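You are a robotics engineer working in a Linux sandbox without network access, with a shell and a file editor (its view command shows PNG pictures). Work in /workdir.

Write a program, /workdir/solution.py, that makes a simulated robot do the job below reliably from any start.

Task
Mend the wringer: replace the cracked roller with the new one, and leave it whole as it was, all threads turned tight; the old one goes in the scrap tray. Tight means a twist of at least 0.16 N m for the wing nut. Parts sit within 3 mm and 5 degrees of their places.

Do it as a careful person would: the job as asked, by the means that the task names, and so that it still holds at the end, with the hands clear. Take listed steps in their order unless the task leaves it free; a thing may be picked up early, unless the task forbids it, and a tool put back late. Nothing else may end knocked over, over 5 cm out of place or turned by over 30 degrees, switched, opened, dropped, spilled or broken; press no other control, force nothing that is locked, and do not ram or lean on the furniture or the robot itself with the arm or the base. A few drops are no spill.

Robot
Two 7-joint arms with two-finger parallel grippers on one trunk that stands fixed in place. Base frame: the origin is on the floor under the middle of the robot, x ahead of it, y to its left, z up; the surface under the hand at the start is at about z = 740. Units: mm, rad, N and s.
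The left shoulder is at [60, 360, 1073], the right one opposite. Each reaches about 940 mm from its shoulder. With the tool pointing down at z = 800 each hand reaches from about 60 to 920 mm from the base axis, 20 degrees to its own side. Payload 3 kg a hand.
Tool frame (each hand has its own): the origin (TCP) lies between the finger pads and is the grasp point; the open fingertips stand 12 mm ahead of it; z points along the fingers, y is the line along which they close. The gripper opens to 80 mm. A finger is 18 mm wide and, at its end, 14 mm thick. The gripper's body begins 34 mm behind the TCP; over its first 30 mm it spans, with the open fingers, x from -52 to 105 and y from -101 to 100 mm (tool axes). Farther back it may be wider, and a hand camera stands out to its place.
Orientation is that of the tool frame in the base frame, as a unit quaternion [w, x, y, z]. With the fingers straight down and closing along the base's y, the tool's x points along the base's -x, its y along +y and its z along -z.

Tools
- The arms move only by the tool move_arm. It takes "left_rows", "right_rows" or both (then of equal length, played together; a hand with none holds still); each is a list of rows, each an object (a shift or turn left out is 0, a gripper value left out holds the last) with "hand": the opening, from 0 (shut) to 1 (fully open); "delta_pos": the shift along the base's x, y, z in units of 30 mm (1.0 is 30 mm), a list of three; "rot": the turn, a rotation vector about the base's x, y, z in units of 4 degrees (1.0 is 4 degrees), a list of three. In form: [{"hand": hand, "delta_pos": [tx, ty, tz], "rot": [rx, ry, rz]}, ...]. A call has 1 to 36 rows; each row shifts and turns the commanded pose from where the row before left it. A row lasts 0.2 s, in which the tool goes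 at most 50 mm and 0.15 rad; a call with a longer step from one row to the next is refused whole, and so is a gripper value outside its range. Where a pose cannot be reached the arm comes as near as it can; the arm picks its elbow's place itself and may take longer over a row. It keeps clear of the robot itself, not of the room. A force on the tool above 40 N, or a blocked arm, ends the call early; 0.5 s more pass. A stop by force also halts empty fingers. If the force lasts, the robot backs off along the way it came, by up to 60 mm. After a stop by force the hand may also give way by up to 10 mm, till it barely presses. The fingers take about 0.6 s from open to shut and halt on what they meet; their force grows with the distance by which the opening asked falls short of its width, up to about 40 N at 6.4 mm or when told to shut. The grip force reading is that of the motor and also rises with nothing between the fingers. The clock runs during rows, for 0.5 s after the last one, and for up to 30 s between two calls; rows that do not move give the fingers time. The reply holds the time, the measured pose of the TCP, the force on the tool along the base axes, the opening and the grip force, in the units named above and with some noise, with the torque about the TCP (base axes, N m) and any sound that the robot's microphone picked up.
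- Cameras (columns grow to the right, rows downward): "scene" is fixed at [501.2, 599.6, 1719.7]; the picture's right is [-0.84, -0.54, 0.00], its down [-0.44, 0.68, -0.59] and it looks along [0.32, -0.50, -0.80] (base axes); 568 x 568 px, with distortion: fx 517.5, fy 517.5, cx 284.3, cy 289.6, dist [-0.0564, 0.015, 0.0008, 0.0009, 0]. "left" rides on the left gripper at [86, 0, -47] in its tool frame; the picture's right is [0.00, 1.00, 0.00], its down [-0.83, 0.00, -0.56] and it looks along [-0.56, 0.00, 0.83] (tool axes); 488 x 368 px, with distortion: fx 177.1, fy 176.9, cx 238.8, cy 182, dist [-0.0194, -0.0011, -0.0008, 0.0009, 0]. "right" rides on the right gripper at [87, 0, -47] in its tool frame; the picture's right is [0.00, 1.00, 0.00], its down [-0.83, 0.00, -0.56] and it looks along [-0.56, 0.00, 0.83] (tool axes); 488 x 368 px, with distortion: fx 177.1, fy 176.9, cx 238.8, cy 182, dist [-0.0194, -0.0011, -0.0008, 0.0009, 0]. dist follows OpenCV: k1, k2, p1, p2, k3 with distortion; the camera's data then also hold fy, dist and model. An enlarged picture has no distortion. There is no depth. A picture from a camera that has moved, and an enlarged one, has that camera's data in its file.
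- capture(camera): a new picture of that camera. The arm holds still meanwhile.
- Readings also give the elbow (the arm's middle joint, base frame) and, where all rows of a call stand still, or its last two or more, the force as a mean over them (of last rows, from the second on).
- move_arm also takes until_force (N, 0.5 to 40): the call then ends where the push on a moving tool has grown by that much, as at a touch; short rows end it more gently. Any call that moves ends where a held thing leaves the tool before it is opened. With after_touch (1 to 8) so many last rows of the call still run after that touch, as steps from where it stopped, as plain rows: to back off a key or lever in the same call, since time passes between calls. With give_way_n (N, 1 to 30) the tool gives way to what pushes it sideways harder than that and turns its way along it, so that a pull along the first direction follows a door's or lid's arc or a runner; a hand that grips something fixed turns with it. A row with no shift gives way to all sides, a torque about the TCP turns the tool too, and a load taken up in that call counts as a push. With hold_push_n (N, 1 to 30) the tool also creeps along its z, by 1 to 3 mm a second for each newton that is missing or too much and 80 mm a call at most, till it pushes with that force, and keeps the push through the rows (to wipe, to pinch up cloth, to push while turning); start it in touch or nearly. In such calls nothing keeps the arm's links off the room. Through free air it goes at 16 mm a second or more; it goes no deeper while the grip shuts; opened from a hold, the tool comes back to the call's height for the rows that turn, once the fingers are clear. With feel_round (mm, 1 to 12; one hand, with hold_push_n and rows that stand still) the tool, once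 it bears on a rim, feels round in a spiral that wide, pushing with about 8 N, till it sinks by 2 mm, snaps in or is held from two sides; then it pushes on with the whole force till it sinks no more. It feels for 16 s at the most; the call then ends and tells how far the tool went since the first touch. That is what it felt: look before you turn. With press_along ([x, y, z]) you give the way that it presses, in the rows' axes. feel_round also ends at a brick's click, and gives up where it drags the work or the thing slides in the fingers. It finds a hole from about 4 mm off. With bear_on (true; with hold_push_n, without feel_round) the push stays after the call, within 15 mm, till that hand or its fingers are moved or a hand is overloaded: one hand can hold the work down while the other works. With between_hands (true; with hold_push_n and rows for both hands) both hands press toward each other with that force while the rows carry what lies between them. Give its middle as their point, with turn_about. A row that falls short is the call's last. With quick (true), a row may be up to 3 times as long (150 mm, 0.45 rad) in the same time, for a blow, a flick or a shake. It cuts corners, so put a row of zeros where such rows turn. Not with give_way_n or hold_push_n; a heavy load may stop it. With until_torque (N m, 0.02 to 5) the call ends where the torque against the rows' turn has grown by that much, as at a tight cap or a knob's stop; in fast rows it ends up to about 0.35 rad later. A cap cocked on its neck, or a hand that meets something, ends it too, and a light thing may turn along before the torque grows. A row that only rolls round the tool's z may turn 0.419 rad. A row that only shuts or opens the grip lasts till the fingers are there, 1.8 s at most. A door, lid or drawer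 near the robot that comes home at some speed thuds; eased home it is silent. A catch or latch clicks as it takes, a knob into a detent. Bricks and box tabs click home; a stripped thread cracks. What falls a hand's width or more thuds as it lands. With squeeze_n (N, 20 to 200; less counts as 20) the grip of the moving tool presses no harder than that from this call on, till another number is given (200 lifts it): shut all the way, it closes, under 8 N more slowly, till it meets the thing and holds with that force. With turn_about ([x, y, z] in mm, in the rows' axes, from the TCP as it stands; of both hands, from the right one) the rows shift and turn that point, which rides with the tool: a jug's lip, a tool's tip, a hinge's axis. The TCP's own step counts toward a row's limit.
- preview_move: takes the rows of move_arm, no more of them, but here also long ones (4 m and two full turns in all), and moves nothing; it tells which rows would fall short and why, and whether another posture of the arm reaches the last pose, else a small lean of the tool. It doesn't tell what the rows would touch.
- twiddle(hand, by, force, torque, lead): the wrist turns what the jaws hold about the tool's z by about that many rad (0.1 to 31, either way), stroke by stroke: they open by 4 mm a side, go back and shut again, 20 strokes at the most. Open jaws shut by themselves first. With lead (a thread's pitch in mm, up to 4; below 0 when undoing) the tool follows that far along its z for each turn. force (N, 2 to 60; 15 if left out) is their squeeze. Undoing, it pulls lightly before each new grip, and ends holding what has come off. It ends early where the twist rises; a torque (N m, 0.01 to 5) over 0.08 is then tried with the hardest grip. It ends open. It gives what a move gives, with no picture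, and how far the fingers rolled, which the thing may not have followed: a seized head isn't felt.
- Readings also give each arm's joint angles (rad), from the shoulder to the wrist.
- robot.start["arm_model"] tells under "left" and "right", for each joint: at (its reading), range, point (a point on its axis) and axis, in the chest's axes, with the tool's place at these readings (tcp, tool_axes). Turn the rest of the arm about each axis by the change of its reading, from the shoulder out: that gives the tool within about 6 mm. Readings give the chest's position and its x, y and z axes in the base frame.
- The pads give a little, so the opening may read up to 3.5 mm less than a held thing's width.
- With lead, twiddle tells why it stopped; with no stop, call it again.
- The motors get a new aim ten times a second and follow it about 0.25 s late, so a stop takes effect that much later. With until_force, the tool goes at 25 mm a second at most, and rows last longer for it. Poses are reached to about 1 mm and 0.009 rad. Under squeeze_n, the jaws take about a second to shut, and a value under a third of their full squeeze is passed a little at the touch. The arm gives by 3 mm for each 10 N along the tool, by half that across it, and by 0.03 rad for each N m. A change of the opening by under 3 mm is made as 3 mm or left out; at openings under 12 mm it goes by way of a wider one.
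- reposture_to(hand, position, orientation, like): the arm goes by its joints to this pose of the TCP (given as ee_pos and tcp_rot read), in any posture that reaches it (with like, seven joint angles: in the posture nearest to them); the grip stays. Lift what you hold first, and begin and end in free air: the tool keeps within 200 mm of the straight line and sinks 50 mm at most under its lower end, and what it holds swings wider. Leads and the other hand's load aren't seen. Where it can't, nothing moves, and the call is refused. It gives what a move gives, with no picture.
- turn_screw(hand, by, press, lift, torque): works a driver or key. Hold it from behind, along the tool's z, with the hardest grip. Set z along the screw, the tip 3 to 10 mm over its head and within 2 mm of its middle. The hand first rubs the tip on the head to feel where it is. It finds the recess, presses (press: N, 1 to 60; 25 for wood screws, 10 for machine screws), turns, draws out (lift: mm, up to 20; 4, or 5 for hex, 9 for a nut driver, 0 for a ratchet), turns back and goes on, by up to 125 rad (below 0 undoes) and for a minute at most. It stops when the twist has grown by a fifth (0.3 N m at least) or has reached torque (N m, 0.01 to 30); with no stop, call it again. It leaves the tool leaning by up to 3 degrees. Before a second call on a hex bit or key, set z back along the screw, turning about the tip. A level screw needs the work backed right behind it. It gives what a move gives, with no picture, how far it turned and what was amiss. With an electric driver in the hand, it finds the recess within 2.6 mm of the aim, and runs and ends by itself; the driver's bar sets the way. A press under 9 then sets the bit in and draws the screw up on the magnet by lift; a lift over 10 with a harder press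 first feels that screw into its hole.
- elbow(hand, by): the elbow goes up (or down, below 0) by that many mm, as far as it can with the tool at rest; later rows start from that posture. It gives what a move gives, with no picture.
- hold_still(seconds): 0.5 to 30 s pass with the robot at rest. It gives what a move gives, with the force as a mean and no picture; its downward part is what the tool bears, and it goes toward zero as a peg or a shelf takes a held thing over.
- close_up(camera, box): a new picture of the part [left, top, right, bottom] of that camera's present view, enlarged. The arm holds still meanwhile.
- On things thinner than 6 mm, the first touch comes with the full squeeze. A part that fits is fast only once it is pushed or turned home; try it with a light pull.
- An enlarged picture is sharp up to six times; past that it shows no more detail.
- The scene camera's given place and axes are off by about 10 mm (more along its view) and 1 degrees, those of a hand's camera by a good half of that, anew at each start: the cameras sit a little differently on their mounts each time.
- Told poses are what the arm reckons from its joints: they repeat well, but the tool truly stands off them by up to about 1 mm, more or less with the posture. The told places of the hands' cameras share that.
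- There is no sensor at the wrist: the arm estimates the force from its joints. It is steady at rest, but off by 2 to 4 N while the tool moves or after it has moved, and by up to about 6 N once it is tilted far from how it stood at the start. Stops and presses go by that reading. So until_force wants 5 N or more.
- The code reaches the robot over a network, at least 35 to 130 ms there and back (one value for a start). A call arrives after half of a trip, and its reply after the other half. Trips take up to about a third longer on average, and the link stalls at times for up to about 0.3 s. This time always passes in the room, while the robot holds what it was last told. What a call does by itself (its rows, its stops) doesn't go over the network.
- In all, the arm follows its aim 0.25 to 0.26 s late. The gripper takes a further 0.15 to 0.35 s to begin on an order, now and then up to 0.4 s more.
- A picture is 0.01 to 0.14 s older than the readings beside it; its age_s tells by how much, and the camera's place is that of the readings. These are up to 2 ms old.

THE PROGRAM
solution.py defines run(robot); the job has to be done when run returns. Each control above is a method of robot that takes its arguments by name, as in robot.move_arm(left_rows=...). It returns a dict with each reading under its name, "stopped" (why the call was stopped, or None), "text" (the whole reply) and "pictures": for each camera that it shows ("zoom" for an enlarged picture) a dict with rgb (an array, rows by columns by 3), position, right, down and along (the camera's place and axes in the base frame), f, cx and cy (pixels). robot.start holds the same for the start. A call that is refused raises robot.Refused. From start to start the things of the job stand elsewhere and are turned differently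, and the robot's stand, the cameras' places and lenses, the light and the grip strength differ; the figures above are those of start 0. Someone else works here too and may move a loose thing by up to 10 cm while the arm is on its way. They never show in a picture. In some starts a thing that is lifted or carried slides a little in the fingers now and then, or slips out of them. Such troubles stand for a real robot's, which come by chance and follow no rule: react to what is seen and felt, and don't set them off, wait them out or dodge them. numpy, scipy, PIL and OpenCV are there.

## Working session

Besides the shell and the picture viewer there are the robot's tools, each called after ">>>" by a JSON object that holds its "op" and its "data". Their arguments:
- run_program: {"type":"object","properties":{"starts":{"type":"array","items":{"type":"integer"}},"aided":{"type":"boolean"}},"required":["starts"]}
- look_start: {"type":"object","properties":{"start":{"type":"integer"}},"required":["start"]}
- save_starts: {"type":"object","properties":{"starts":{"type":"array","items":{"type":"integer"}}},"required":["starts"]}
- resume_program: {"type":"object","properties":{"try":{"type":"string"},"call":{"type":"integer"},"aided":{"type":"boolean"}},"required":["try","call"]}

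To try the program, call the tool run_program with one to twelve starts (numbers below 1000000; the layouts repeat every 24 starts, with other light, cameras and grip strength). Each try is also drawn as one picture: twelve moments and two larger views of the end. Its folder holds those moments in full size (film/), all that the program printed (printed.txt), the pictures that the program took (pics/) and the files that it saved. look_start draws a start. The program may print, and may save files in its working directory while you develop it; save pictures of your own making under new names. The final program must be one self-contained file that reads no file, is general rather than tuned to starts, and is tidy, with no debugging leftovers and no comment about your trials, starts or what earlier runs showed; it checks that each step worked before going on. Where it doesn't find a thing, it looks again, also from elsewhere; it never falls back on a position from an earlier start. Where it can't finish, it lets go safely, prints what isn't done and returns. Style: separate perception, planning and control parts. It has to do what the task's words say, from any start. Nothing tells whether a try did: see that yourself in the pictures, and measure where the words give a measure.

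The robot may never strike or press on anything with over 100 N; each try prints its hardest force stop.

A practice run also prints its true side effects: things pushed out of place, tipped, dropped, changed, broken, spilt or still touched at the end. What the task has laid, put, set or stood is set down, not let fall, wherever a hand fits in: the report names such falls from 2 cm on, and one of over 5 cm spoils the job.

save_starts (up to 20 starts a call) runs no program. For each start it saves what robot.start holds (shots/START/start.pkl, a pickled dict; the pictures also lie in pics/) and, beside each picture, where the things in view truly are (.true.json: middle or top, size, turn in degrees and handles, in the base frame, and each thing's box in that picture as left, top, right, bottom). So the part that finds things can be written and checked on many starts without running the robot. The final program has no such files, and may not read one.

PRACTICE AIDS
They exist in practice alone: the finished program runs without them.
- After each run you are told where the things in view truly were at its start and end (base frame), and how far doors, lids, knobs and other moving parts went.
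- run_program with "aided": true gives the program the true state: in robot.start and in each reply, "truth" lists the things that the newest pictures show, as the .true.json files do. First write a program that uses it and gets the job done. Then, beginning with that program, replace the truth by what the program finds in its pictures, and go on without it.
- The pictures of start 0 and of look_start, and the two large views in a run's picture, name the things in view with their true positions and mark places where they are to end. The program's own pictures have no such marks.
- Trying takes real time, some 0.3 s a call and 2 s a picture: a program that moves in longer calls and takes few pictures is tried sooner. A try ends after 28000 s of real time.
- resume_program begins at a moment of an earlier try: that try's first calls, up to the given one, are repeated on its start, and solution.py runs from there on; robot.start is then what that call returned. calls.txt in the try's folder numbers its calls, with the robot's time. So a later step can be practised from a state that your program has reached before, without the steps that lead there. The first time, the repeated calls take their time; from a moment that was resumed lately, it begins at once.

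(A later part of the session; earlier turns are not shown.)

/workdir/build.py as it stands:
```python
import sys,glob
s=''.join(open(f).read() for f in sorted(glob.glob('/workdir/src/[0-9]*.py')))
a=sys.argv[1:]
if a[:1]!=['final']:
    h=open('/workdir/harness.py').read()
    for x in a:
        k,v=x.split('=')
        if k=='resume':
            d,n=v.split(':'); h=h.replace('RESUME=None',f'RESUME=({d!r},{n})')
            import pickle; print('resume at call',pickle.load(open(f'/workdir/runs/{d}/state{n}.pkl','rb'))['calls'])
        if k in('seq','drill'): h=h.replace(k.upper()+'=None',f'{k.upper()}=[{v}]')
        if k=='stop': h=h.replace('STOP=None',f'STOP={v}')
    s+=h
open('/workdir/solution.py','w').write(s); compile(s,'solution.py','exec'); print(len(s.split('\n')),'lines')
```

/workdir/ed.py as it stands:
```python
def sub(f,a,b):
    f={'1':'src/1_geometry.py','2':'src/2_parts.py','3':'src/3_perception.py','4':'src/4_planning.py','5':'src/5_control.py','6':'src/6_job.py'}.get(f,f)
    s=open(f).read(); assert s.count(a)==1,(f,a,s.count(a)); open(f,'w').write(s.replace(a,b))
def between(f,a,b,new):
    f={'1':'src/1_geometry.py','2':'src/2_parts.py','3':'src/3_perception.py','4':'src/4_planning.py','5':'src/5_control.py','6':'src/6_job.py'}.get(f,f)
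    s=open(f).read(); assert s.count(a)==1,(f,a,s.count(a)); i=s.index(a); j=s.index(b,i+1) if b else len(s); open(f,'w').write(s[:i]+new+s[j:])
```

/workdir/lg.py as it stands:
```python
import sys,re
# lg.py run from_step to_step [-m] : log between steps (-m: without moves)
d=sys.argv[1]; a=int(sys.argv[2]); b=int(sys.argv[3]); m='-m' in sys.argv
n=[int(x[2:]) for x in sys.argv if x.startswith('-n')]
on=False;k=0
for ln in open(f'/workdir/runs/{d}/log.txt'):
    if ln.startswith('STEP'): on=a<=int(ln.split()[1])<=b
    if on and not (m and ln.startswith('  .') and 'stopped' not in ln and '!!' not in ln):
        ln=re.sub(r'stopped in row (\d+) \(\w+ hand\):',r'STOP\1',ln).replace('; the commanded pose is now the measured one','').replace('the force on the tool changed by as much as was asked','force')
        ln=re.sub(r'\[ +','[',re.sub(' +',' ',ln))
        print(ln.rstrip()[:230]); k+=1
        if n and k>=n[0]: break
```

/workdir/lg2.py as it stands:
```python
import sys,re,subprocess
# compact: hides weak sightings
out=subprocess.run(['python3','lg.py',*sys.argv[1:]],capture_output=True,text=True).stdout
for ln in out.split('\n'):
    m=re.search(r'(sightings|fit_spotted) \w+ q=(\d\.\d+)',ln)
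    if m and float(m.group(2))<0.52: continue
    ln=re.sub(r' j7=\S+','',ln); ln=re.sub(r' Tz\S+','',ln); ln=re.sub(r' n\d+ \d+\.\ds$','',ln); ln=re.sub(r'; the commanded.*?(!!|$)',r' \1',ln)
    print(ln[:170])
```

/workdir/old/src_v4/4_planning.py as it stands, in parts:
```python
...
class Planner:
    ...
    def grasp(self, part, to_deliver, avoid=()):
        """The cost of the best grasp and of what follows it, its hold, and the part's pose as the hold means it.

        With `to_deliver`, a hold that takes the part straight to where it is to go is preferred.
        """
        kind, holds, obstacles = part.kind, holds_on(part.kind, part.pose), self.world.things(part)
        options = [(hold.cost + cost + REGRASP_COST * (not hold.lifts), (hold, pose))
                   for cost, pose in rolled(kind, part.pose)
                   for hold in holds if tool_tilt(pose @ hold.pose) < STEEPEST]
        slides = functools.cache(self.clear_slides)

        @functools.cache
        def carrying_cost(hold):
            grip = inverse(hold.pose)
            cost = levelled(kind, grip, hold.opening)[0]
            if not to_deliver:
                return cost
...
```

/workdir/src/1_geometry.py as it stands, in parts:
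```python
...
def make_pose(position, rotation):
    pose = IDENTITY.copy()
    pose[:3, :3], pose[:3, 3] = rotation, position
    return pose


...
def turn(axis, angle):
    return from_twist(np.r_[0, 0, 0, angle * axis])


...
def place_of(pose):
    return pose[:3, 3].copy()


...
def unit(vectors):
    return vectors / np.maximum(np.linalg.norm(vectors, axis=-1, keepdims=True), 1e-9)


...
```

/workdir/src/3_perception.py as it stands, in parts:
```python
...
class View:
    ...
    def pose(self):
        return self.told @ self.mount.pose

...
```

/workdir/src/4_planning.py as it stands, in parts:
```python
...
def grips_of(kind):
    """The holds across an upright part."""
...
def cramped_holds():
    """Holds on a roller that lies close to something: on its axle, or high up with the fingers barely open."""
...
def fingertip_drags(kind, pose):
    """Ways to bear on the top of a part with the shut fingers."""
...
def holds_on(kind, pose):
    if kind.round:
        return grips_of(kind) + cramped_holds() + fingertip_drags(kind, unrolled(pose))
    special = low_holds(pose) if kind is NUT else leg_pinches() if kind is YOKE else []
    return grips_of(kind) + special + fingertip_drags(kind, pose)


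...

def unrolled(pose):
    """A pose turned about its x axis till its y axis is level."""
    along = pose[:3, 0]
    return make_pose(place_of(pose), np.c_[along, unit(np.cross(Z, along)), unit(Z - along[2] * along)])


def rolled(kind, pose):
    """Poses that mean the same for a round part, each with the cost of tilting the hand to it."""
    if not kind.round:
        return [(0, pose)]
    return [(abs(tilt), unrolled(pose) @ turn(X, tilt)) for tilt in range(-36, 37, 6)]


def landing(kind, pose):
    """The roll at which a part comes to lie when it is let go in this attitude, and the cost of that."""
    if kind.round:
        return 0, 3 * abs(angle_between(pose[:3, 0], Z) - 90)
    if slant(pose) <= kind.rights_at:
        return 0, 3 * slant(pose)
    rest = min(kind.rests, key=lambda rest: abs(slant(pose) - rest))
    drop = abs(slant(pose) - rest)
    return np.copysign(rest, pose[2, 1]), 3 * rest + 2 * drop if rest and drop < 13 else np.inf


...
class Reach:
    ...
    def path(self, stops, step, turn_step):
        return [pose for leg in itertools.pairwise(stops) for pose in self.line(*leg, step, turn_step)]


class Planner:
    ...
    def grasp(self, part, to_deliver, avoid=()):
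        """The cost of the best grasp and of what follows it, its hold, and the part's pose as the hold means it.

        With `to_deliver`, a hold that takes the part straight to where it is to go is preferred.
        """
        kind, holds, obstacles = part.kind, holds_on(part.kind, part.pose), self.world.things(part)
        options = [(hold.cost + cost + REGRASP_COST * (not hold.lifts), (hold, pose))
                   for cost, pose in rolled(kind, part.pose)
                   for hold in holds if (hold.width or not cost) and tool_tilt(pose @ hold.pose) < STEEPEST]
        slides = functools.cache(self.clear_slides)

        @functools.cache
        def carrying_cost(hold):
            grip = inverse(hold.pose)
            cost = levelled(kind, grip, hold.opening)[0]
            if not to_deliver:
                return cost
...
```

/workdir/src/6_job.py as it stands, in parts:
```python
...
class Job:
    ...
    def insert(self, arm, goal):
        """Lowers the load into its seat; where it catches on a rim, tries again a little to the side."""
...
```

>>> {"op": "resume_program", "data": {"try": "034_start29", "call": 344, "aided": true}}

```text
start 29: the program ran to its end; ended at 769 s after 77 calls; force stops 0; side effects: none; picture: runs/036_start29/film.png
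truly, at the start (base frame, mm): new roller middle [820.0, 344.0, 770.0], turned -23.0 degrees; bearing yoke middle [720.0, 50.0, 875.0], turned -90.0 degrees; pressure bar middle [720.0, 50.0, 906.0], turned -90.0 degrees; wing nut middle [720.0, 184.0, 926.0], turned -90.0 degrees; wing nut middle [720.0, -84.0, 926.0], turned -90.0 degrees; cracked roller middle [720.0, 50.0, 844.0], turned -90.0 degrees; scrap top [781.0, -323.0, 744.0], turned 6.0 degrees
truly, at the end (base frame, mm): new roller middle [721.0, 50.0, 844.0], turned -90.0 degrees; pressure bar middle [604.0, 479.0, 748.0], turned -90.0 degrees; wing nut middle [756.0, 604.0, 749.0], turned 98.0 degrees; wing nut middle [574.0, -81.0, 751.0], turned 129.0 degrees; cracked roller middle [781.0, -324.0, 766.0], turned -174.0 degrees; wringer crank middle [720.0, 32.0, 797.0], turned to 0.1 degrees (shut 0.0, open 360.0); scrap tray middle [782.0, -323.0, 752.0], turned 6.0 degrees
truly, parts that move: wringer crank turns from 0 (shut) to 360 (open) degrees: 0 at the start, 0 to 0.1 on the way, 0.1 at the end
TRACE make_room ['new roller']
TRACE slide_clear ['left', 'new roller', 44]
The wringer is mended.
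```

```bash
cd /workdir; python3 lg2.py 036_start29 0 400 | grep -vE "sightings" | sed -n 8,90p
```

```text
 fit6 <genexpr> roller q=0.86 [650.0 41.7 762.3|89.8 p0.3 r1.2] from [650.0 41.9 762.5|89.8 p0.3 r0.5]
TRACE make_room ['new roller']
 .341 t644 l n1 [626. 93.7 946.7] y-69.8 F[1.1 1.8 -0.9] g50.2
 .342 t648 l n15 [589.8 166. 823.7] y15.2 F[0.8 0.6 -1.1] g50.2
 fit7 confirm nut q=0.96 [601.9 169.7 744.8|-0.2 p0.2 r57.1] from [599.8 168.3 747.4|0.4 p-0.2 r56.7]
 .344 t650 l n4 [597.4 168.2 785. ] y15.6 F[1. -0.2 -2. ] g50.2
 .345 t654 l n15 [601.6 169.7 753.3] y15.6 F[-0.1 1. 0. ] g50.2 STOP15 force 
 .346 t654 l n2 [602.2 170.1 753.2] y15.6 F[-0.5 -0.2 0.1] g50.2
 .347 t657 l n1 [602.4 169.8 753.1] y15.6 F[1.5 1.3 -0.1] g17.1
 .348 t660 l n12 [602.2 170.2 777.5] y15.7 F[2.7 1.6 -3.2] g16.7
 fit8 inspect_grip nut q=0.40 [602.7 169.7 771.2|14.5 p-17.6 r48.5] from [602.0 170.1 772.3|0.4 p-0.2 r56.7]
 .350 t670 l n28 [761. 583.6 791. ] y-78.9 F[-0.4 0.5 -3.5] g16.7
 fit9 inspect_grip nut q=0.43 [759.3 589.7 786.3|-73.3 p-75.9 r10.0] from [759.3 588.3 788.0|-105.1 p-52.8 r36.3]
 .352 t672 l n2 [760.9 583.6 791.2] y-78.9 F[-0.5 0.5 -3.5] g16.7
 .353 t675 l n15 [760.7 583.9 759.5] y-79.2 F[1.2 1.8 -0.1] g16.7 STOP13 force 
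 .354 t676 l n2 [760.6 584.2 760.3] y-79.2 F[0.7 1. -1. ] g16.7
 .355 t677 l n1 [760.6 584.2 760.4] y-79.2 F[0.7 1.1 -0.7] g28.9
 .356 t679 l n6 [770.6 533.4 807.4] y-79.2 F[0.3 1.4 -1.8] g28.9
 .358 t683 l n18 [701.6 584. 972.5] y0.1 F[1.2 0.6 -3.6] g28.9
 .365 t697 l n13 [752.3 606.2 845. ] y-69.9 F[-0.6 2.2 -0.7] g28.9
 fit22 <genexpr> nut q=0.94 [755.7 603.8 747.4|-82.4 p-18.9 r71.1] from [757.3 604.2 744.4|-81.6 p-19.2 r70.7]
 .367 t706 l n1 [752.2 606.2 845.1] y-69.9 F[-0.8 2.3 -0.7] g49.8
 .368 t711 l n21 [626.1 42.1 836.3] y-90.0 F[1. 1.5 -3.1] g49.8
 fit23 confirm roller q=0.98 [650.6 43.6 761.9|90.0 p0.6 r-17.9] from [650.0 41.7 762.0|89.8 p0.3 r-18.0]
TRACE slide_clear ['left', 'new roller', 44]
 .370 t713 l n4 [638.4 43.3 800.1] y-90.0 F[1.2 1.4 -0.7] g49.8
 .371 t716 l n14 [649.1 43.7 770.1] y-90.2 F[2. 0.8 -0.2] g49.8
 .372 t718 l n1 [649.1 43.8 770.1] y-90.2 F[1.9 1.1 -0.1] g43.3
 .373 t719 l n1 [649.1 43.8 770.1] y-90.2 F[2.1 0.9 -0.1] g43.3
 .374 t724 l n20 [589.1 43. 769.9] y-90.1 F[2.5 2.2 -2. ] g43.3
 .375 t726 l n1 [588.8 43.3 770.3] y-90.1 F[1.6 1.3 -1.8] g55.5
 .376 t728 l n6 [567.7 42.4 836.7] y-90.1 F[1.4 0.1 -2.5] g55.5
 fit24 confirm roller q=0.90 [586.3 43.4 761.4|90.0 p0.7 r-17.8] from [590.6 42.8 761.9|90.0 p0.6 r-17.9]
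 .378 t730 l n1 [567.2 42.6 836.6] y-90.1 F[1.8 0.2 -2.3] g66.5
 .379 t731 l n6 [586.7 30.8 831.9] y-90.0 F[1.4 3.6 -1.3] g66.5
 fit25 confirm roller q=0.91 [586.1 42.9 761.2|89.9 p0.7 r0.0] from [586.3 43.4 761.4|90.0 p0.7 r0.0]
 .381 t733 l n4 [586.5 30.8 793.8] y-90.4 F[1.5 0.1 -0.3] g66.5
 .382 t736 l n13 [586.1 31. 762. ] y-90.4 F[0. 0.4 -1.1] g66.5
 .383 t738 l n1 [586.4 31.1 762.2] y-90.4 F[0.5 1.8 -1.5] g42.9
 .384 t741 l n12 [586.1 30.3 786.4] y-90.4 F[1.1 1.6 -7.2] g42.9
 fit26 inspect_grip roller q=0.91 [585.9 42.1 785.6|89.9 p-0.1 r0.2] from [585.2 42.1 785.4|89.9 p0.6 r0.2]
 .386 t746 l n17 [719.1 37.9 919.8] y-90.4 F[0.1 2.7 -4.6] g42.9
 fit27 inspect_grip roller q=1.00 [719.0 49.5 919.2|89.8 p-0.7 r0.0] from [718.3 49.6 919.1|89.9 p0.1 r0.0]
 .388 t748 l n2 [719.7 38.4 920.3] y-90.4 F[0.6 0.5 -4.8] g42.9
 .390 t752 r n17 [716.6 -125.9 1017.2] y84.9 F[0.9 -1.5 -1.2] g55.5
 .393 t755 r n11 [588.3 -125.8 1065.2] y25.0 F[-0.3 0.2 -1.4] g55.5
 fit28 sight roller q=0.73 [718.8 50.4 920.0|89.9 p-0.2 r-0.1] from [719.6 50.1 919.3|89.9 p0.0 r-0.1]
 .395 t757 l n2 [719.8 38.2 905.6] y-90.4 F[1.2 0.8 -4.5] g42.9
 .396 t762 l n23 [720.6 38.4 844.3] y-90.3 F[1.5 1.9 -3.6] g42.9 STOP21 force 
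 .397 t763 l n1 [720.7 38.4 844.4] y-90.3 F[0.9 2.4 -1.2] g55.1
 .398 t765 l n6 [720. 37.6 914.3] y-90.3 F[1.2 1.5 -2.1] g55.1
 .400 t766 r n4 [588.4 -125.8 1065.2] y25.0 F[-0.4 0.6 -1.5] g55.5
 .403 t769 r n11 [716.8 -126.6 1016.9] y84.9 F[0.4 -1.5 -1.3] g55.5
 fit29 sight roller q=0.98 [719.9 49.6 843.8|90.1 p0.2 r0.0] from [719.9 50.5 844.0|90.0 p0.3 r0.0]
 done [719.9 49.6 843.8|90.1 p0.2 r0.0] truth [([721.0, 50.0, 844.0], -90.0, 10)]
The wringer is mended.
```

```bash
cd /workdir; cat > /tmp/e3.py <<'EOF'
import sys; sys.path.insert(0,'/workdir')
from ed import *
sub('4','''        return grips_of(kind) + cramped_holds() + fingertip_drags(kind, unrolled(pose))
''','''        return grips_of(kind) + cramped_holds()
''')
between('4','def unrolled(pose):','def landing','''def rolled(kind, pose):
    """Poses that mean the same for a round part, each with the cost of tilting the hand to it."""
    if not kind.round:
        return [(0, pose)]
    along = pose[:3, 0]
    upright = make_pose(place_of(pose), np.c_[along, unit(np.cross(Z, along)), unit(Z - along[2] * along)])
    return [(abs(tilt), upright @ turn(X, tilt)) for tilt in range(-36, 37, 6)]


''')
sub('4','''for hold in holds if (hold.width or not cost) and tool_tilt''','''for hold in holds if tool_tilt''')
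EOF
python3 /tmp/e3.py; python3 build.py
```

```text
2191 lines
```

>>> {"op": "run_program", "data": {"starts": [96,97,98,99,100,101,102,103,104,105,106,107]}}

```text
start 96: the program ran to its end; ended at 1085 s after 579 calls; force stops 0; side effects: none; picture: runs/037_start96/film.png
truly, at the start (base frame, mm): new roller middle [678.0, 302.0, 766.0], turned -142.0 degrees; bearing yoke middle [770.0, 0.0, 875.0], turned -90.0 degrees; pressure bar middle [770.0, 0.0, 906.0], turned -90.0 degrees; wing nut middle [770.0, 134.0, 926.0], turned -90.0 degrees; wing nut middle [770.0, -134.0, 926.0], turned -90.0 degrees; cracked roller middle [770.0, 0.0, 844.0], turned -90.0 degrees; scrap top [835.0, -327.0, 744.0], turned 9.0 degrees; wringer crank middle [770.0, -18.0, 797.0], turned to 0.0 degrees (shut 0.0, open 360.0)
truly, at the end (base frame, mm): new roller middle [770.0, -1.0, 844.0], turned 90.0 degrees; bearing yoke middle [770.0, 0.0, 875.0], turned -90.0 degrees; pressure bar middle [771.0, 0.0, 906.0], turned -90.0 degrees; wing nut middle [770.0, 134.0, 926.0], turned -147.0 degrees; wing nut middle [770.0, -134.0, 926.0], turned -19.0 degrees; cracked roller middle [836.0, -326.0, 766.0], turned 10.0 degrees; scrap top [836.0, -327.0, 744.0], turned 9.0 degrees; scrap tray middle [836.0, -327.0, 752.0], turned 9.0 degrees
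truly, parts that move: wringer crank turns from 0 (shut) to 360 (open) degrees: 0 at the start, -0.2 to 0 on the way, -0.2 at the end
Setback (screw on the left wing nut): the left wing nut slipped out of the fingers.
The wringer is mended.

start 97: the program ran to its end; ended at 1033 s after 563 calls; force stops 0; side effects: none; picture: runs/037_start97/film.png
truly, at the start (base frame, mm): new roller middle [595.0, 209.0, 762.0], turned 73.0 degrees; bearing yoke middle [720.0, 0.0, 875.0], turned -90.0 degrees; pressure bar middle [720.0, 0.0, 906.0], turned -90.0 degrees; wing nut middle [720.0, 134.0, 926.0], turned -90.0 degrees; wing nut middle [720.0, -134.0, 926.0], turned -90.0 degrees; cracked roller middle [720.0, 0.0, 844.0], turned -90.0 degrees; scrap top [790.0, -268.0, 744.0], turned 19.0 degrees
truly, at the end (base frame, mm): new roller middle [720.0, -1.0, 844.0], turned 90.0 degrees; bearing yoke middle [720.0, 0.0, 875.0], turned -90.0 degrees; pressure bar middle [721.0, 1.0, 906.0], turned -90.0 degrees; wing nut middle [720.0, 134.0, 926.0], turned 34.0 degrees; wing nut middle [720.0, -134.0, 926.0], turned 110.0 degrees; cracked roller middle [789.0, -265.0, 766.0], turned -160.0 degrees; scrap top [790.0, -268.0, 744.0], turned 19.0 degrees; scrap tray middle [790.0, -268.0, 752.0], turned 19.0 degrees
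truly, parts that move: wringer crank turns from 0 (shut) to 360 (open) degrees: 0 at the start, -0.1 to 0 on the way, -0.1 at the end
solution.py:2083: RuntimeWarning: invalid value encountered in arcsin
  def _f(p): return f"[{p[0,3]:.1f} {p[1,3]:.1f} {p[2,3]:.1f}|{heading(p):.1f} p{np.degrees(np.arcsin(p[2,0])):.1f} r{np.degrees(np.arcsin(p[2,1])):.1f}]"
Setback (fit the bearing yoke): the fingers met something beside the bearing yoke.
The wringer is mended.

start 98: the program ran to its end; ended at 1009 s after 554 calls; force stops 0; side effects: none; picture: runs/037_start98/film.png
truly, at the start (base frame, mm): new roller middle [576.0, 403.0, 762.0], turned -85.0 degrees; bearing yoke middle [770.0, 50.0, 875.0], turned -90.0 degrees; pressure bar middle [770.0, 50.0, 906.0], turned -90.0 degrees; wing nut middle [770.0, 184.0, 926.0], turned -90.0 degrees; wing nut middle [770.0, -84.0, 926.0], turned -90.0 degrees; cracked roller middle [770.0, 50.0, 844.0], turned -90.0 degrees; scrap top [773.0, -282.0, 744.0], turned 5.0 degrees
truly, at the end (base frame, mm): new roller middle [771.0, 49.0, 844.0], turned -90.0 degrees; bearing yoke middle [770.0, 50.0, 875.0], turned -90.0 degrees; pressure bar middle [770.0, 50.0, 906.0], turned -90.0 degrees; wing nut middle [770.0, 184.0, 926.0], turned 38.0 degrees; wing nut middle [770.0, -84.0, 926.0], turned -16.0 degrees; cracked roller middle [775.0, -281.0, 766.0], turned -175.0 degrees; scrap top [773.0, -282.0, 744.0], turned 5.0 degrees; scrap tray middle [773.0, -282.0, 752.0], turned 5.0 degrees
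truly, parts that move: wringer crank turns from 0 (shut) to 360 (open) degrees: 0 at the start, -0.3 to 0 on the way, -0.2 at the end
The wringer is mended.

start 99: the program ran to its end; ended at 1038 s after 562 calls; force stops 0; side effects: none; picture: runs/037_start99/film.png
truly, at the start (base frame, mm): new roller middle [701.0, 194.0, 762.0], turned 10.0 degrees; bearing yoke middle [720.0, 0.0, 875.0], turned -90.0 degrees; pressure bar middle [720.0, 0.0, 906.0], turned -90.0 degrees; wing nut middle [720.0, 134.0, 926.0], turned -90.0 degrees; wing nut middle [720.0, -134.0, 926.0], turned -90.0 degrees; cracked roller middle [720.0, 0.0, 844.0], turned -90.0 degrees; scrap top [860.0, -235.0, 744.0], turned 30.0 degrees; wringer crank middle [720.0, -18.0, 797.0], turned to 0.0 degrees (shut 0.0, open 360.0)
truly, at the end (base frame, mm): new roller middle [719.0, -1.0, 844.0], turned 90.0 degrees; bearing yoke middle [720.0, -1.0, 874.0], turned -90.0 degrees; pressure bar middle [719.0, 0.0, 905.0], turned -90.0 degrees; wing nut middle [720.0, 134.0, 926.0], turned 34.0 degrees; wing nut middle [720.0, -134.0, 926.0], turned 6.0 degrees; cracked roller middle [848.0, -240.0, 766.0], turned -150.0 degrees; scrap top [860.0, -235.0, 744.0], turned 30.0 degrees
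truly, parts that move: wringer crank turns from 0 (shut) to 360 (open) degrees: 0 at the start, -0.3 to 0 on the way, -0.3 at the end
TRACE slide_clear ['left', 'new roller', 44]
The wringer is mended.

start 100: the program ran to its end; ended at 1129 s after 587 calls; force stops 0; side effects: none; picture: runs/037_start100/film.png
truly, at the start (base frame, mm): new roller middle [848.0, 334.0, 770.0], turned -13.0 degrees; bearing yoke middle [770.0, 0.0, 875.0], turned -90.0 degrees; pressure bar middle [770.0, 0.0, 906.0], turned -90.0 degrees; wing nut middle [770.0, 134.0, 926.0], turned -90.0 degrees; wing nut middle [770.0, -134.0, 926.0], turned -90.0 degrees; cracked roller middle [770.0, 0.0, 844.0], turned -90.0 degrees; scrap top [894.0, -289.0, 744.0], turned 2.0 degrees
truly, at the end (base frame, mm): new roller middle [769.0, -1.0, 844.0], turned 90.0 degrees; bearing yoke middle [771.0, -1.0, 875.0], turned -90.0 degrees; pressure bar middle [770.0, -1.0, 906.0], turned -90.0 degrees; wing nut middle [770.0, 134.0, 926.0], turned 12.0 degrees; wing nut middle [770.0, -134.0, 926.0], turned -25.0 degrees; cracked roller middle [890.0, -290.0, 766.0], turned 2.0 degrees; scrap top [894.0, -289.0, 744.0], turned 2.0 degrees
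truly, parts that move: wringer crank turns from 0 (shut) to 360 (open) degrees: 0 at the start, -0.1 to 0 on the way, -0.1 at the end
Setback (screw on the left wing nut): the thread of the left wing nut did not catch.
Setback (screw on the left wing nut): the thread of the left wing nut did not catch.
The wringer is mended.

start 101: the program ran to its end; ended at 1035 s after 556 calls; force stops 0; side effects: none; picture: runs/037_start101/film.png
truly, at the start (base frame, mm): new roller middle [820.0, 344.0, 770.0], turned -23.0 degrees; bearing yoke middle [720.0, 50.0, 875.0], turned -90.0 degrees; pressure bar middle [720.0, 50.0, 906.0], turned -90.0 degrees; wing nut middle [720.0, 184.0, 926.0], turned -90.0 degrees; wing nut middle [720.0, -84.0, 926.0], turned -90.0 degrees; cracked roller middle [720.0, 50.0, 844.0], turned -90.0 degrees; scrap top [781.0, -323.0, 744.0], turned 6.0 degrees
truly, at the end (base frame, mm): new roller middle [720.0, 49.0, 844.0], turned -90.0 degrees; bearing yoke middle [720.0, 50.0, 875.0], turned -90.0 degrees; pressure bar middle [719.0, 50.0, 906.0], turned -90.0 degrees; wing nut middle [720.0, 184.0, 926.0], turned -11.0 degrees; wing nut middle [720.0, -84.0, 926.0], turned -15.0 degrees; cracked roller middle [783.0, -321.0, 766.0], turned -174.0 degrees; scrap top [782.0, -323.0, 744.0], turned 6.0 degrees; scrap tray middle [782.0, -323.0, 752.0], turned 6.0 degrees
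truly, parts that move: wringer crank turns from 0 (shut) to 360 (open) degrees: 0 at the start, 0 to 0 on the way, -0 at the end
The wringer is mended.

start 102: the program ran to its end; ended at 710 s after 402 calls; force stops 0; side effects: none; picture: runs/037_start102/film.png
truly, at the start (base frame, mm): new roller middle [737.0, 338.0, 770.0], turned 8.0 degrees; bearing yoke middle [770.0, 50.0, 875.0], turned -90.0 degrees; pressure bar middle [770.0, 50.0, 906.0], turned -90.0 degrees; wing nut middle [770.0, 184.0, 926.0], turned -90.0 degrees; wing nut middle [770.0, -84.0, 926.0], turned -90.0 degrees; cracked roller middle [770.0, 50.0, 844.0], turned -90.0 degrees; scrap top [815.0, -291.0, 744.0], turned -5.0 degrees
truly, at the end (base frame, mm): new roller middle [770.0, 49.0, 844.0], turned -90.0 degrees; bearing yoke middle [774.0, 590.0, 753.0], turned -16.0 degrees; pressure bar middle [617.0, 66.0, 748.0], turned -90.0 degrees; wing nut middle [771.0, 508.0, 751.0], turned -150.0 degrees; wing nut middle [663.0, -152.0, 751.0], turned 0.0 degrees; cracked roller middle [813.0, -291.0, 766.0], turned -5.0 degrees; scrap top [815.0, -291.0, 744.0], turned -5.0 degrees; scrap tray middle [815.0, -291.0, 752.0], turned -5.0 degrees
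truly, parts that move: wringer crank turns from 0 (shut) to 360 (open) degrees: 0 at the start, -0.3 to 0 on the way, -0.3 at the end
solution.py:2083: RuntimeWarning: invalid value encountered in arcsin
  def _f(p): return f"[{p[0,3]:.1f} {p[1,3]:.1f} {p[2,3]:.1f}|{heading(p):.1f} p{np.degrees(np.arcsin(p[2,0])):.1f} r{np.degrees(np.arcsin(p[2,1])):.1f}]"
Setback (fit the bearing yoke): the bearing yoke slipped out of the fingers.
Setback (fit the bearing yoke): the fingers met something beside the bearing yoke.
Setback (fit the bearing yoke): the fingers met something beside the bearing yoke.
Setback (fit the bearing yoke): the fingers met something beside the bearing yoke.
Setback (fit the bearing yoke): the fingers met something beside the bearing yoke.
Setback (fit the bearing yoke): the fingers met something beside the bearing yoke.
Setback (fit the bearing yoke): the fingers met something beside the bearing yoke.
Setback (fit the bearing yoke): the fingers met something beside the bearing yoke.
Setback (fit the bearing yoke): the fingers met something beside the bearing yoke.
Setback (fit the bearing yoke): the fingers met something beside the bearing yoke.
Stopped: could not fit the bearing yoke. Not done: fit the bearing yoke; fit the pressure bar; screw on the left wing nut; screw on the right wing nut; tighten the left wing nut; tighten the right win

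start 103: the program ran to its end; ended at 1172 s after 643 calls; force stops 0; side effects: none; picture: runs/037_start103/film.png
truly, at the start (base frame, mm): new roller middle [635.0, 178.0, 762.0], turned 161.0 degrees; bearing yoke middle [720.0, -50.0, 875.0], turned -90.0 degrees; pressure bar middle [720.0, -50.0, 906.0], turned -90.0 degrees; wing nut middle [720.0, 84.0, 926.0], turned -90.0 degrees; wing nut middle [720.0, -184.0, 926.0], turned -90.0 degrees; cracked roller middle [720.0, -50.0, 844.0], turned -90.0 degrees; scrap top [833.0, -382.0, 744.0], turned 14.0 degrees
truly, at the end (base frame, mm): new roller middle [719.0, -51.0, 844.0], turned 90.0 degrees; bearing yoke middle [720.0, -50.0, 875.0], turned -90.0 degrees; pressure bar middle [721.0, -49.0, 906.0], turned -90.0 degrees; wing nut middle [720.0, 84.0, 926.0], turned 31.0 degrees; wing nut middle [720.0, -184.0, 926.0], turned -22.0 degrees; cracked roller middle [833.0, -382.0, 766.0], turned -167.0 degrees; scrap top [834.0, -382.0, 744.0], turned 14.0 degrees; scrap tray middle [834.0, -382.0, 752.0], turned 14.0 degrees
truly, parts that move: wringer crank turns from 0 (shut) to 360 (open) degrees: 0 at the start, -0.2 to 0 on the way, -0.2 at the end
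Setback (screw on the left wing nut): the left wing nut slipped out of the fingers.
Setback (screw on the left wing nut): stopped in row 14 (left hand): the held thing left the tool; the commanded pose is now the measured one.
The wringer is mended.

start 104: the program ran to its end; ended at 565 s after 312 calls; force stops 0; side effects: none; picture: runs/037_start104/film.png
truly, at the start (base frame, mm): new roller middle [838.0, 200.0, 762.0], turned 1.0 degrees; bearing yoke middle [720.0, 0.0, 875.0], turned -90.0 degrees; pressure bar middle [720.0, 0.0, 906.0], turned -90.0 degrees; wing nut middle [720.0, 134.0, 926.0], turned -90.0 degrees; wing nut middle [720.0, -134.0, 926.0], turned -90.0 degrees; cracked roller middle [720.0, 0.0, 844.0], turned -90.0 degrees; scrap top [689.0, -325.0, 744.0], turned 11.0 degrees
truly, at the end (base frame, mm): new roller middle [838.0, 200.0, 762.0], turned 1.0 degrees; bearing yoke middle [724.0, 543.0, 763.0], turned 15.0 degrees; pressure bar middle [785.0, -501.0, 748.0], turned -150.0 degrees; wing nut middle [615.0, 209.0, 751.0], turned 105.0 degrees; wing nut middle [614.0, -189.0, 751.0], turned 0.0 degrees; cracked roller middle [689.0, -325.0, 766.0], turned -169.0 degrees; scrap top [689.0, -325.0, 744.0], turned 11.0 degrees; scrap tray middle [689.0, -325.0, 752.0], turned 11.0 degrees
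truly, parts that move: wringer crank turns from 0 (shut) to 360 (open) degrees: 0 at the start, 0 to 0 on the way, -0 at the end
Setback (fit the new roller): the fingers met something beside the new roller.
Setback (fit the new roller): stopped in row 14 (left hand): the arm was blocked; the commanded pose is now the measured one.
Setback (fit the new roller): stopped in row 12 (left hand): the arm was blocked (forearm on something outside); the commanded pose is now the measured one.
Setback (fit the new roller): stopped in row 12 (left hand): the arm was blocked (forearm on something outside); the commanded pose is now the measured one.
Setback (fit the new roller): stopped in row 11 (left hand): the arm was blocked; the commanded pose is now the measured one.
Setback (fit the new roller): stopped in row 13 (left hand): the arm was blocked; the commanded pose is now the measured one.
Setback (fit the new roller): stopped in row 12 (left hand): the arm was blocked; the commanded pose is now the measured one.
Setback (fit the new roller): stopped in row 10 (left hand): the arm was blocked; the commanded pose is now the measured one.
Setback (fit the new roller): stopped in row 11 (left hand): the arm was blocked; the commanded pose is now the measured one.
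Setback (fit the new roller): stopped in row 11 (left hand): the arm was blocked; the commanded pose is now the measured one.
Stopped: could not fit the new roller. Not done: fit the new roller; fit the bearing yoke; fit the pressure bar; screw on the left wing nut; screw on the right wing nut; tighten the left wing nut; tig

start 105: the program ran to its end; ended at 1041 s after 550 calls; force stops 0; side effects: none; picture: runs/037_start105/film.png
truly, at the start (base frame, mm): new roller middle [711.0, 282.0, 770.0], turned 21.0 degrees; bearing yoke middle [720.0, -50.0, 875.0], turned -90.0 degrees; pressure bar middle [720.0, -50.0, 906.0], turned -90.0 degrees; wing nut middle [720.0, 84.0, 926.0], turned -90.0 degrees; wing nut middle [720.0, -184.0, 926.0], turned -90.0 degrees; cracked roller middle [720.0, -50.0, 844.0], turned -90.0 degrees; scrap top [837.0, -385.0, 744.0], turned -1.0 degrees; wringer crank middle [720.0, -68.0, 797.0], turned to 0.0 degrees (shut 0.0, open 360.0)
truly, at the end (base frame, mm): new roller middle [719.0, -49.0, 844.0], turned -90.0 degrees; bearing yoke middle [720.0, -49.0, 874.0], turned -90.0 degrees; pressure bar middle [720.0, -49.0, 905.0], turned -90.0 degrees; wing nut middle [720.0, 84.0, 925.0], turned 68.0 degrees; wing nut middle [720.0, -184.0, 926.0], turned -21.0 degrees; cracked roller middle [837.0, -384.0, 766.0], turned -1.0 degrees; scrap top [838.0, -385.0, 744.0], turned -1.0 degrees; scrap tray middle [838.0, -385.0, 752.0], turned -1.0 degrees
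truly, parts that move: wringer crank turns from 0 (shut) to 360 (open) degrees: 0 at the start, 0 to 0.1 on the way, 0.1 at the end
The wringer is mended.

start 106: the program ran to its end; ended at 1126 s after 600 calls; force stops 0; side effects: none; picture: runs/037_start106/film.png
truly, at the start (base frame, mm): new roller middle [696.0, 404.0, 762.0], turned 78.0 degrees; bearing yoke middle [770.0, 50.0, 875.0], turned -90.0 degrees; pressure bar middle [770.0, 50.0, 906.0], turned -90.0 degrees; wing nut middle [770.0, 184.0, 926.0], turned -90.0 degrees; wing nut middle [770.0, -84.0, 926.0], turned -90.0 degrees; cracked roller middle [770.0, 50.0, 844.0], turned -90.0 degrees; scrap top [820.0, -282.0, 744.0], turned -25.0 degrees; scrap tray middle [820.0, -282.0, 752.0], turned -25.0 degrees
truly, at the end (base frame, mm): new roller middle [770.0, 49.0, 844.0], turned 90.0 degrees; bearing yoke middle [770.0, 49.0, 875.0], turned -90.0 degrees; pressure bar middle [769.0, 50.0, 906.0], turned -90.0 degrees; wing nut middle [770.0, -84.0, 926.0], turned -16.0 degrees; cracked roller middle [819.0, -281.0, 766.0], turned -25.0 degrees; scrap top [820.0, -282.0, 744.0], turned -25.0 degrees; scrap tray middle [820.0, -282.0, 752.0], turned -25.0 degrees
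truly, parts that move: wringer crank turns from 0 (shut) to 360 (open) degrees: 0 at the start, -0.5 to 0 on the way, -0.5 at the end
Setback (fit the new roller): the new roller does not go in.
Setback (screw on the left wing nut): the left wing nut is not on the tip of its stud.
The wringer is mended.

start 107: the program ran to its end; ended at 1158 s after 660 calls; force stops 0; side effects: none; picture: runs/037_start107/film.png
truly, at the start (base frame, mm): new roller middle [627.0, 331.0, 762.0], turned 107.0 degrees; bearing yoke middle [720.0, 0.0, 875.0], turned -90.0 degrees; pressure bar middle [720.0, 0.0, 906.0], turned -90.0 degrees; wing nut middle [720.0, 134.0, 926.0], turned -90.0 degrees; wing nut middle [720.0, -134.0, 926.0], turned -90.0 degrees; cracked roller middle [720.0, 0.0, 844.0], turned -90.0 degrees; scrap top [706.0, -369.0, 744.0], turned -2.0 degrees; scrap tray middle [706.0, -369.0, 752.0], turned -2.0 degrees
truly, at the end (base frame, mm): new roller middle [719.0, -1.0, 844.0], turned 90.0 degrees; bearing yoke middle [719.0, -1.0, 874.0], turned -90.0 degrees; pressure bar middle [719.0, 0.0, 905.0], turned -90.0 degrees; wing nut middle [720.0, 134.0, 926.0], turned -156.0 degrees; wing nut middle [720.0, -134.0, 926.0], turned -19.0 degrees; cracked roller middle [707.0, -368.0, 766.0], turned 178.0 degrees; scrap top [706.0, -368.0, 744.0], turned -2.0 degrees; scrap tray middle [706.0, -368.0, 752.0], turned -2.0 degrees
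truly, parts that move: wringer crank turns from 0 (shut) to 360 (open) degrees: 0 at the start, -0.7 to 0 on the way, -0.7 at the end
Setback (tighten the right wing nut): the right wing nut is not tight yet.
The wringer is mended.
```

```bash
cd /workdir; n=$(grep -n "STEP 6" runs/037_start104/log.txt | cut -d: -f1); sed -n "$n,+52p" runs/037_start104/log.txt | cut -c1-200; grep -E "fit_spotted|CAL" runs/037_start104/log.txt | cut -c1-120
```

```text
STEP 6 fit the new roller call 259 t=463.8
  .260 t468 r n11 [ 559.9 -399.9 1090.1] y-0.0 F[ 0.3 -0.2  0.5] Tz-0.02 g56.4 j7=-0.07 
  .261 t469 l n1 [ 559.5  400.1 1089.4] y0.2 F[ 0.7  0.2 -1.5] Tz0.14 g66.0 j7=-0.08 
  .262 t475 l n27 [811.3 198.9 829.5] y-179.3 F[-0.3 -1.3  0.5] Tz0.11 g66.0 j7=-2.70 
  fit50 confirm roller q=1.00 [839.7 199.9 762.7|0.8 p-0.3 r0.1] from [836.5 197.8 759.8|0.5 p0.0 r0.0] n2 0.2s
  .264 t477 l n4 [815.  200.1 795.7] y-179.3 F[-0.3 -1.6 -0.2] Tz0.10 g66.0 j7=-2.71 
  .265 t480 l n13 [815.3 199.7 769.5] y-179.1 F[-0.8 -1.3  0.8] Tz0.24 g66.0 j7=-2.71 stopped in row 13 (left hand): the force on the tool changed by as much as was asked; the commanded pose now lies 
Setback (fit the new roller): the fingers met something beside the new roller.
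  .266 t482 l n4 [815.8 199.6 813.9] y-179.1 F[ 0.4 -0.4  0.2] Tz0.21 g66.0 j7=-2.71 
  .267 t484 l n4 [832.3 200.  833.4] y-179.1 F[0.3 0.5 0.6] Tz0.19 g66.0 j7=-2.69 
  fit51 confirm roller q=0.98 [837.0 200.3 762.7|0.7 p0.7 r0.1] from [839.7 199.9 762.7|0.8 p-0.3 r0.0] n2 0.1s
  .269 t486 l n4 [833.4 200.5 795.5] y-179.1 F[-0.7  0.4  0.4] Tz0.08 g66.0 j7=-2.68 
  .270 t489 l n14 [839.9 202.9 769.9] y-178.9 F[-0.5 -0.1  0.8] Tz0.04 g66.0 j7=-2.69 stopped in row 14 (left hand): the arm was blocked; the commanded pose is now the measured one
Setback (fit the new roller): stopped in row 14 (left hand): the arm was blocked; the commanded pose is now the measured one.
  .271 t491 l n5 [834.2 202.2 814.1] y-179.0 F[-1.1 -1.7  0.2] Tz0.02 g66.0 j7=-2.68 
  .272 t493 l n4 [828.4 199.9 832.9] y-179.5 F[-0.9 -1.9 -0.4] Tz0.08 g66.0 j7=-2.68 
  fit52 confirm roller q=1.00 [840.7 200.4 763.7|0.8 p0.2 r0.1] from [837.0 200.3 762.7|0.7 p0.7 r0.0] n2 0.1s
  .274 t495 l n4 [836.6 199.5 796.4] y-179.0 F[-0.7 -0.7  0.2] Tz0.03 g66.0 j7=-2.69 
  .275 t498 l n13 [841.8 201.6 773.3] y-178.7 F[-0.8 -0.6  0.5] Tz0.01 g66.0 j7=-2.70 stopped in row 12 (left hand): the arm was blocked (forearm on something outside); the commanded pose is now the m
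Setback (fit the new roller): stopped in row 12 (left hand): the arm was blocked (forearm on something outside); the commanded pose is now the measured one.
  .276 t500 l n5 [836.4 201.5 817.2] y-178.7 F[ 0.5 -0.4  0. ] Tz-0.07 g66.0 j7=-2.68 
  .277 t502 l n4 [833.5 200.3 834.2] y-179.3 F[ 0.3 -0.9 -0.5] Tz0.08 g66.0 j7=-2.69 
  fit53 confirm roller q=0.95 [841.6 200.5 763.8|0.8 p-0.1 r-0.0] from [840.7 200.4 763.7|0.8 p0.2 r0.0] n2 0.1s
  .279 t504 l n4 [838.3 200.5 796. ] y-179.4 F[ 0.1 -0.8  0.4] Tz0.10 g66.0 j7=-2.70 
  .280 t507 l n13 [841.7 200.8 772.5] y-179.2 F[-0.8 -0.1  0.5] Tz0.28 g66.0 j7=-2.71 stopped in row 12 (left hand): the arm was blocked (forearm on something outside); the commanded pose is now the m
Setback (fit the new roller): stopped in row 12 (left hand): the arm was blocked (forearm on something outside); the commanded pose is now the measured one.
  .281 t508 l n4 [837.2 200.3 817.5] y-179.2 F[-1.2 -0.5 -0.9] Tz0.14 g66.0 j7=-2.70 
  .282 t511 l n4 [834.9 200.7 834.3] y-179.2 F[-1.1 -0.4 -1.1] Tz-0.06 g66.0 j7=-2.70 
  fit54 confirm roller q=0.94 [842.2 200.3 763.8|0.8 p-0.1 r0.0] from [841.6 200.5 763.8|0.8 p-0.1 r0.0] n2 0.1s
  .284 t512 l n4 [838.5 200.  796.9] y-179.2 F[-0.2 -0.8  0. ] Tz0.10 g66.0 j7=-2.70 
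  .285 t515 l n14 [841.4 200.7 774.2] y-179.2 F[-0.8 -0.2 -0.7] Tz0.07 g66.0 j7=-2.72 stopped in row 11 (left hand): the arm was blocked; the commanded pose is now the measured one
Setback (fit the new roller): stopped in row 11 (left hand): the arm was blocked; the commanded pose is now the measured one.
  .286 t516 l n4 [836.6 200.6 818.4] y-179.2 F[-0.4 -1.  -0.2] Tz0.16 g66.0 j7=-2.70 
  .287 t519 l n4 [835.2 199.9 834.6] y-179.2 F[ 0.3 -0.5  0.5] Tz-0.02 g66.0 j7=-2.70 
  fit55 confirm roller q=0.94 [842.2 200.3 764.1|0.8 p-0.2 r-0.0] from [842.2 200.3 763.8|0.8 p-0.1 r0.0] n2 0.1s
  .289 t521 l n4 [839.2 200.3 796.8] y-179.2 F[ 0.3 -0.8  0.5] Tz0.11 g66.0 j7=-2.71 
  .290 t524 l n13 [843.7 201.4 773.5] y-179.0 F[-1.  -0.4 -0.7] Tz0.20 g66.0 j7=-2.72 stopped in row 13 (left hand): the arm was blocked; the commanded pose is now the measured one
Setback (fit the new roller): stopped in row 13 (left hand): the arm was blocked; the commanded pose is now the measured one.
  .291 t525 l n5 [838.4 201.8 817.3] y-179.0 F[ 0.4 -0.5 -0.4] Tz0.10 g66.0 j7=-2.71 
  .292 t528 l n4 [835.1 199.7 834. ] y-179.5 F[-0.2 -0.6 -0.7] Tz0.02 g66.0 j7=-2.71 
  fit56 confirm roller q=0.94 [842.4 200.3 764.0|0.8 p-0.2 r0.0] from [842.2 200.3 764.1|0.8 p-0.2 r0.0] n2 0.1s
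  .294 t530 l n4 [839.7 200.2 797. ] y-179.0 F[-0.6 -0.5  0.8] Tz0.10 g66.0 j7=-2.71 
  .295 t532 l n14 [842.6 201.1 774.4] y-179.0 F[-0.2 -1.   0.3] Tz0.07 g66.0 j7=-2.72 stopped in row 12 (left hand): the arm was blocked; the commanded pose is now the measured one
Setback (fit the new roller): stopped in row 12 (left hand): the arm was blocked; the commanded pose is now the measured one.
  .296 t534 l n5 [838.6 200.5 818.9] y-179.0 F[ 0.4 -1.7 -0.1] Tz0.13 g66.0 j7=-2.71 
  .297 t537 l n4 [835.8 200.1 835.1] y-179.0 F[ 1.1 -0.9 -0.4] Tz-0.03 g66.0 j7=-2.70 
  fit57 confirm roller q=0.92 [842.0 200.3 764.0|0.8 p-0.1 r-0.0] from [842.4 200.3 764.0|0.8 p-0.2 r0.0] n2 0.1s
  .299 t538 l n4 [839.2 200.  796.5] y-179.0 F[ 0.7 -1.8  0.5] Tz0.06 g66.0 j7=-2.71 
  .300 t541 l n13 [841.6 200.3 774.2] y-179.5 F[ 0.6 -1.7  0.3] Tz0.11 g66.0 j7=-2.72 stopped in row 10 (left hand): the arm was blocked; the commanded pose is now the measured one
Setback (fit the new roller): stopped in row 10 (left hand): the arm was blocked; the commanded pose is now the measured one.
  .301 t542 l n4 [836.6 199.7 818.9] y-179.5 F[ 0.4 -0.6 -0.6] Tz0.20 g66.0 j7=-2.71 
  .302 t545 l n4 [834.3 200.  834.6] y-179.0 F[ 0.7 -0.4 -0.3] Tz0.16 g66.0 j7=-2.70 
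  fit58 confirm roller q=0.94 [842.4 200.4 764.0|0.8 p-0.2 r0.0] from [842.0 200.3 764.0|0.8 p-0.1 r0.0] n2 0.1s
CAL q=0.86 [719.4 -0.2 739.5|90.0 p-0.0 r0.0] [3.13, 3.89, 7.28, -0.44, 0.15, -0.17]
CAL q=0.89 [719.5 -0.6 739.7|89.8 p-0.0 r0.1] [2.94, 2.6, -6.52, -0.2, -0.21, 0.23]
  fit15 fit_spotted roller q=0.90 [836.5 197.8 759.8|0.5 p0.0 r0.0] from [852.0 198.9 761.6|0.0 p0.0 r0.0] n3 0.2s
  fit16 fit_spotted roller q=0.56 [943.1 202.2 761.0|2.0 p-0.3 r0.1] from [868.7 202.7 761.6|0.0 p0.0 r0.0] n3 0.2s
  fit17 fit_spotted roller q=0.89 [836.9 197.6 759.8|1.1 p0.5 r-0.2] from [855.7 192.2 761.6|0.0 p0.0 r0.0] n3 0.2s
  fit18 fit_spotted roller q=0.39 [630.7 -323.2 760.8|40.5 p0.8 r0.2] from [637.3 -329.4 761.6|36.1 p0.0 r0.0] n1 0.1s
  fit19 fit_spotted tray q=0.62 [1119.0 272.4 738.4|37.7 p-4.5 r0.7] from [1029.0 343.9 739.6|92.3 p0.0 r0.0] n3 0.2s
  fit20 fit_spotted tray q=0.96 [685.9 -325.1 738.9|10.4 p-0.7 r0.1] from [689.7 -324.3 739.6|11.5 p0.0 r0.0] n3 0.2s
  fit21 fit_spotted tray q=0.55 [826.4 159.6 736.9|26.3 p-3.2 r-0.6] from [608.7 -38.8 739.6|103.9 p0.0 r0.0] n3 0.2s
  fit22 fit_spotted tray q=0.95 [683.7 -327.7 740.9|10.2 p-0.4 r-0.0] from [690.3 -320.4 739.6|11.5 p0.0 r0.0] n3 0.2s
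  fit23 fit_spotted rack q=0.81 [757.1 321.3 741.0|-0.0 p-0.8 r-0.1] from [759.0 321.9 739.6|0.0 p0.0 r0.0] n3 0.2s
  fit24 fit_spotted rack q=0.44 [579.2 -467.4 739.1|89.7 p-1.3 r0.2] from [579.7 -198.3 739.6|20.0 p0.0 r0.0] n3 0.2s
  fit25 fit_spotted rack q=0.83 [758.7 321.9 739.3|-0.1 p0.1 r-0.0] from [762.7 319.2 739.6|0.0 p0.0 r0.0] n3 0.2s
  fit26 fit_spotted rack q=0.48 [581.8 -471.2 742.0|-0.5 p4.5 r0.1] from [576.3 -198.4 739.6|20.0 p0.0 r0.0] n3 0.2s
```

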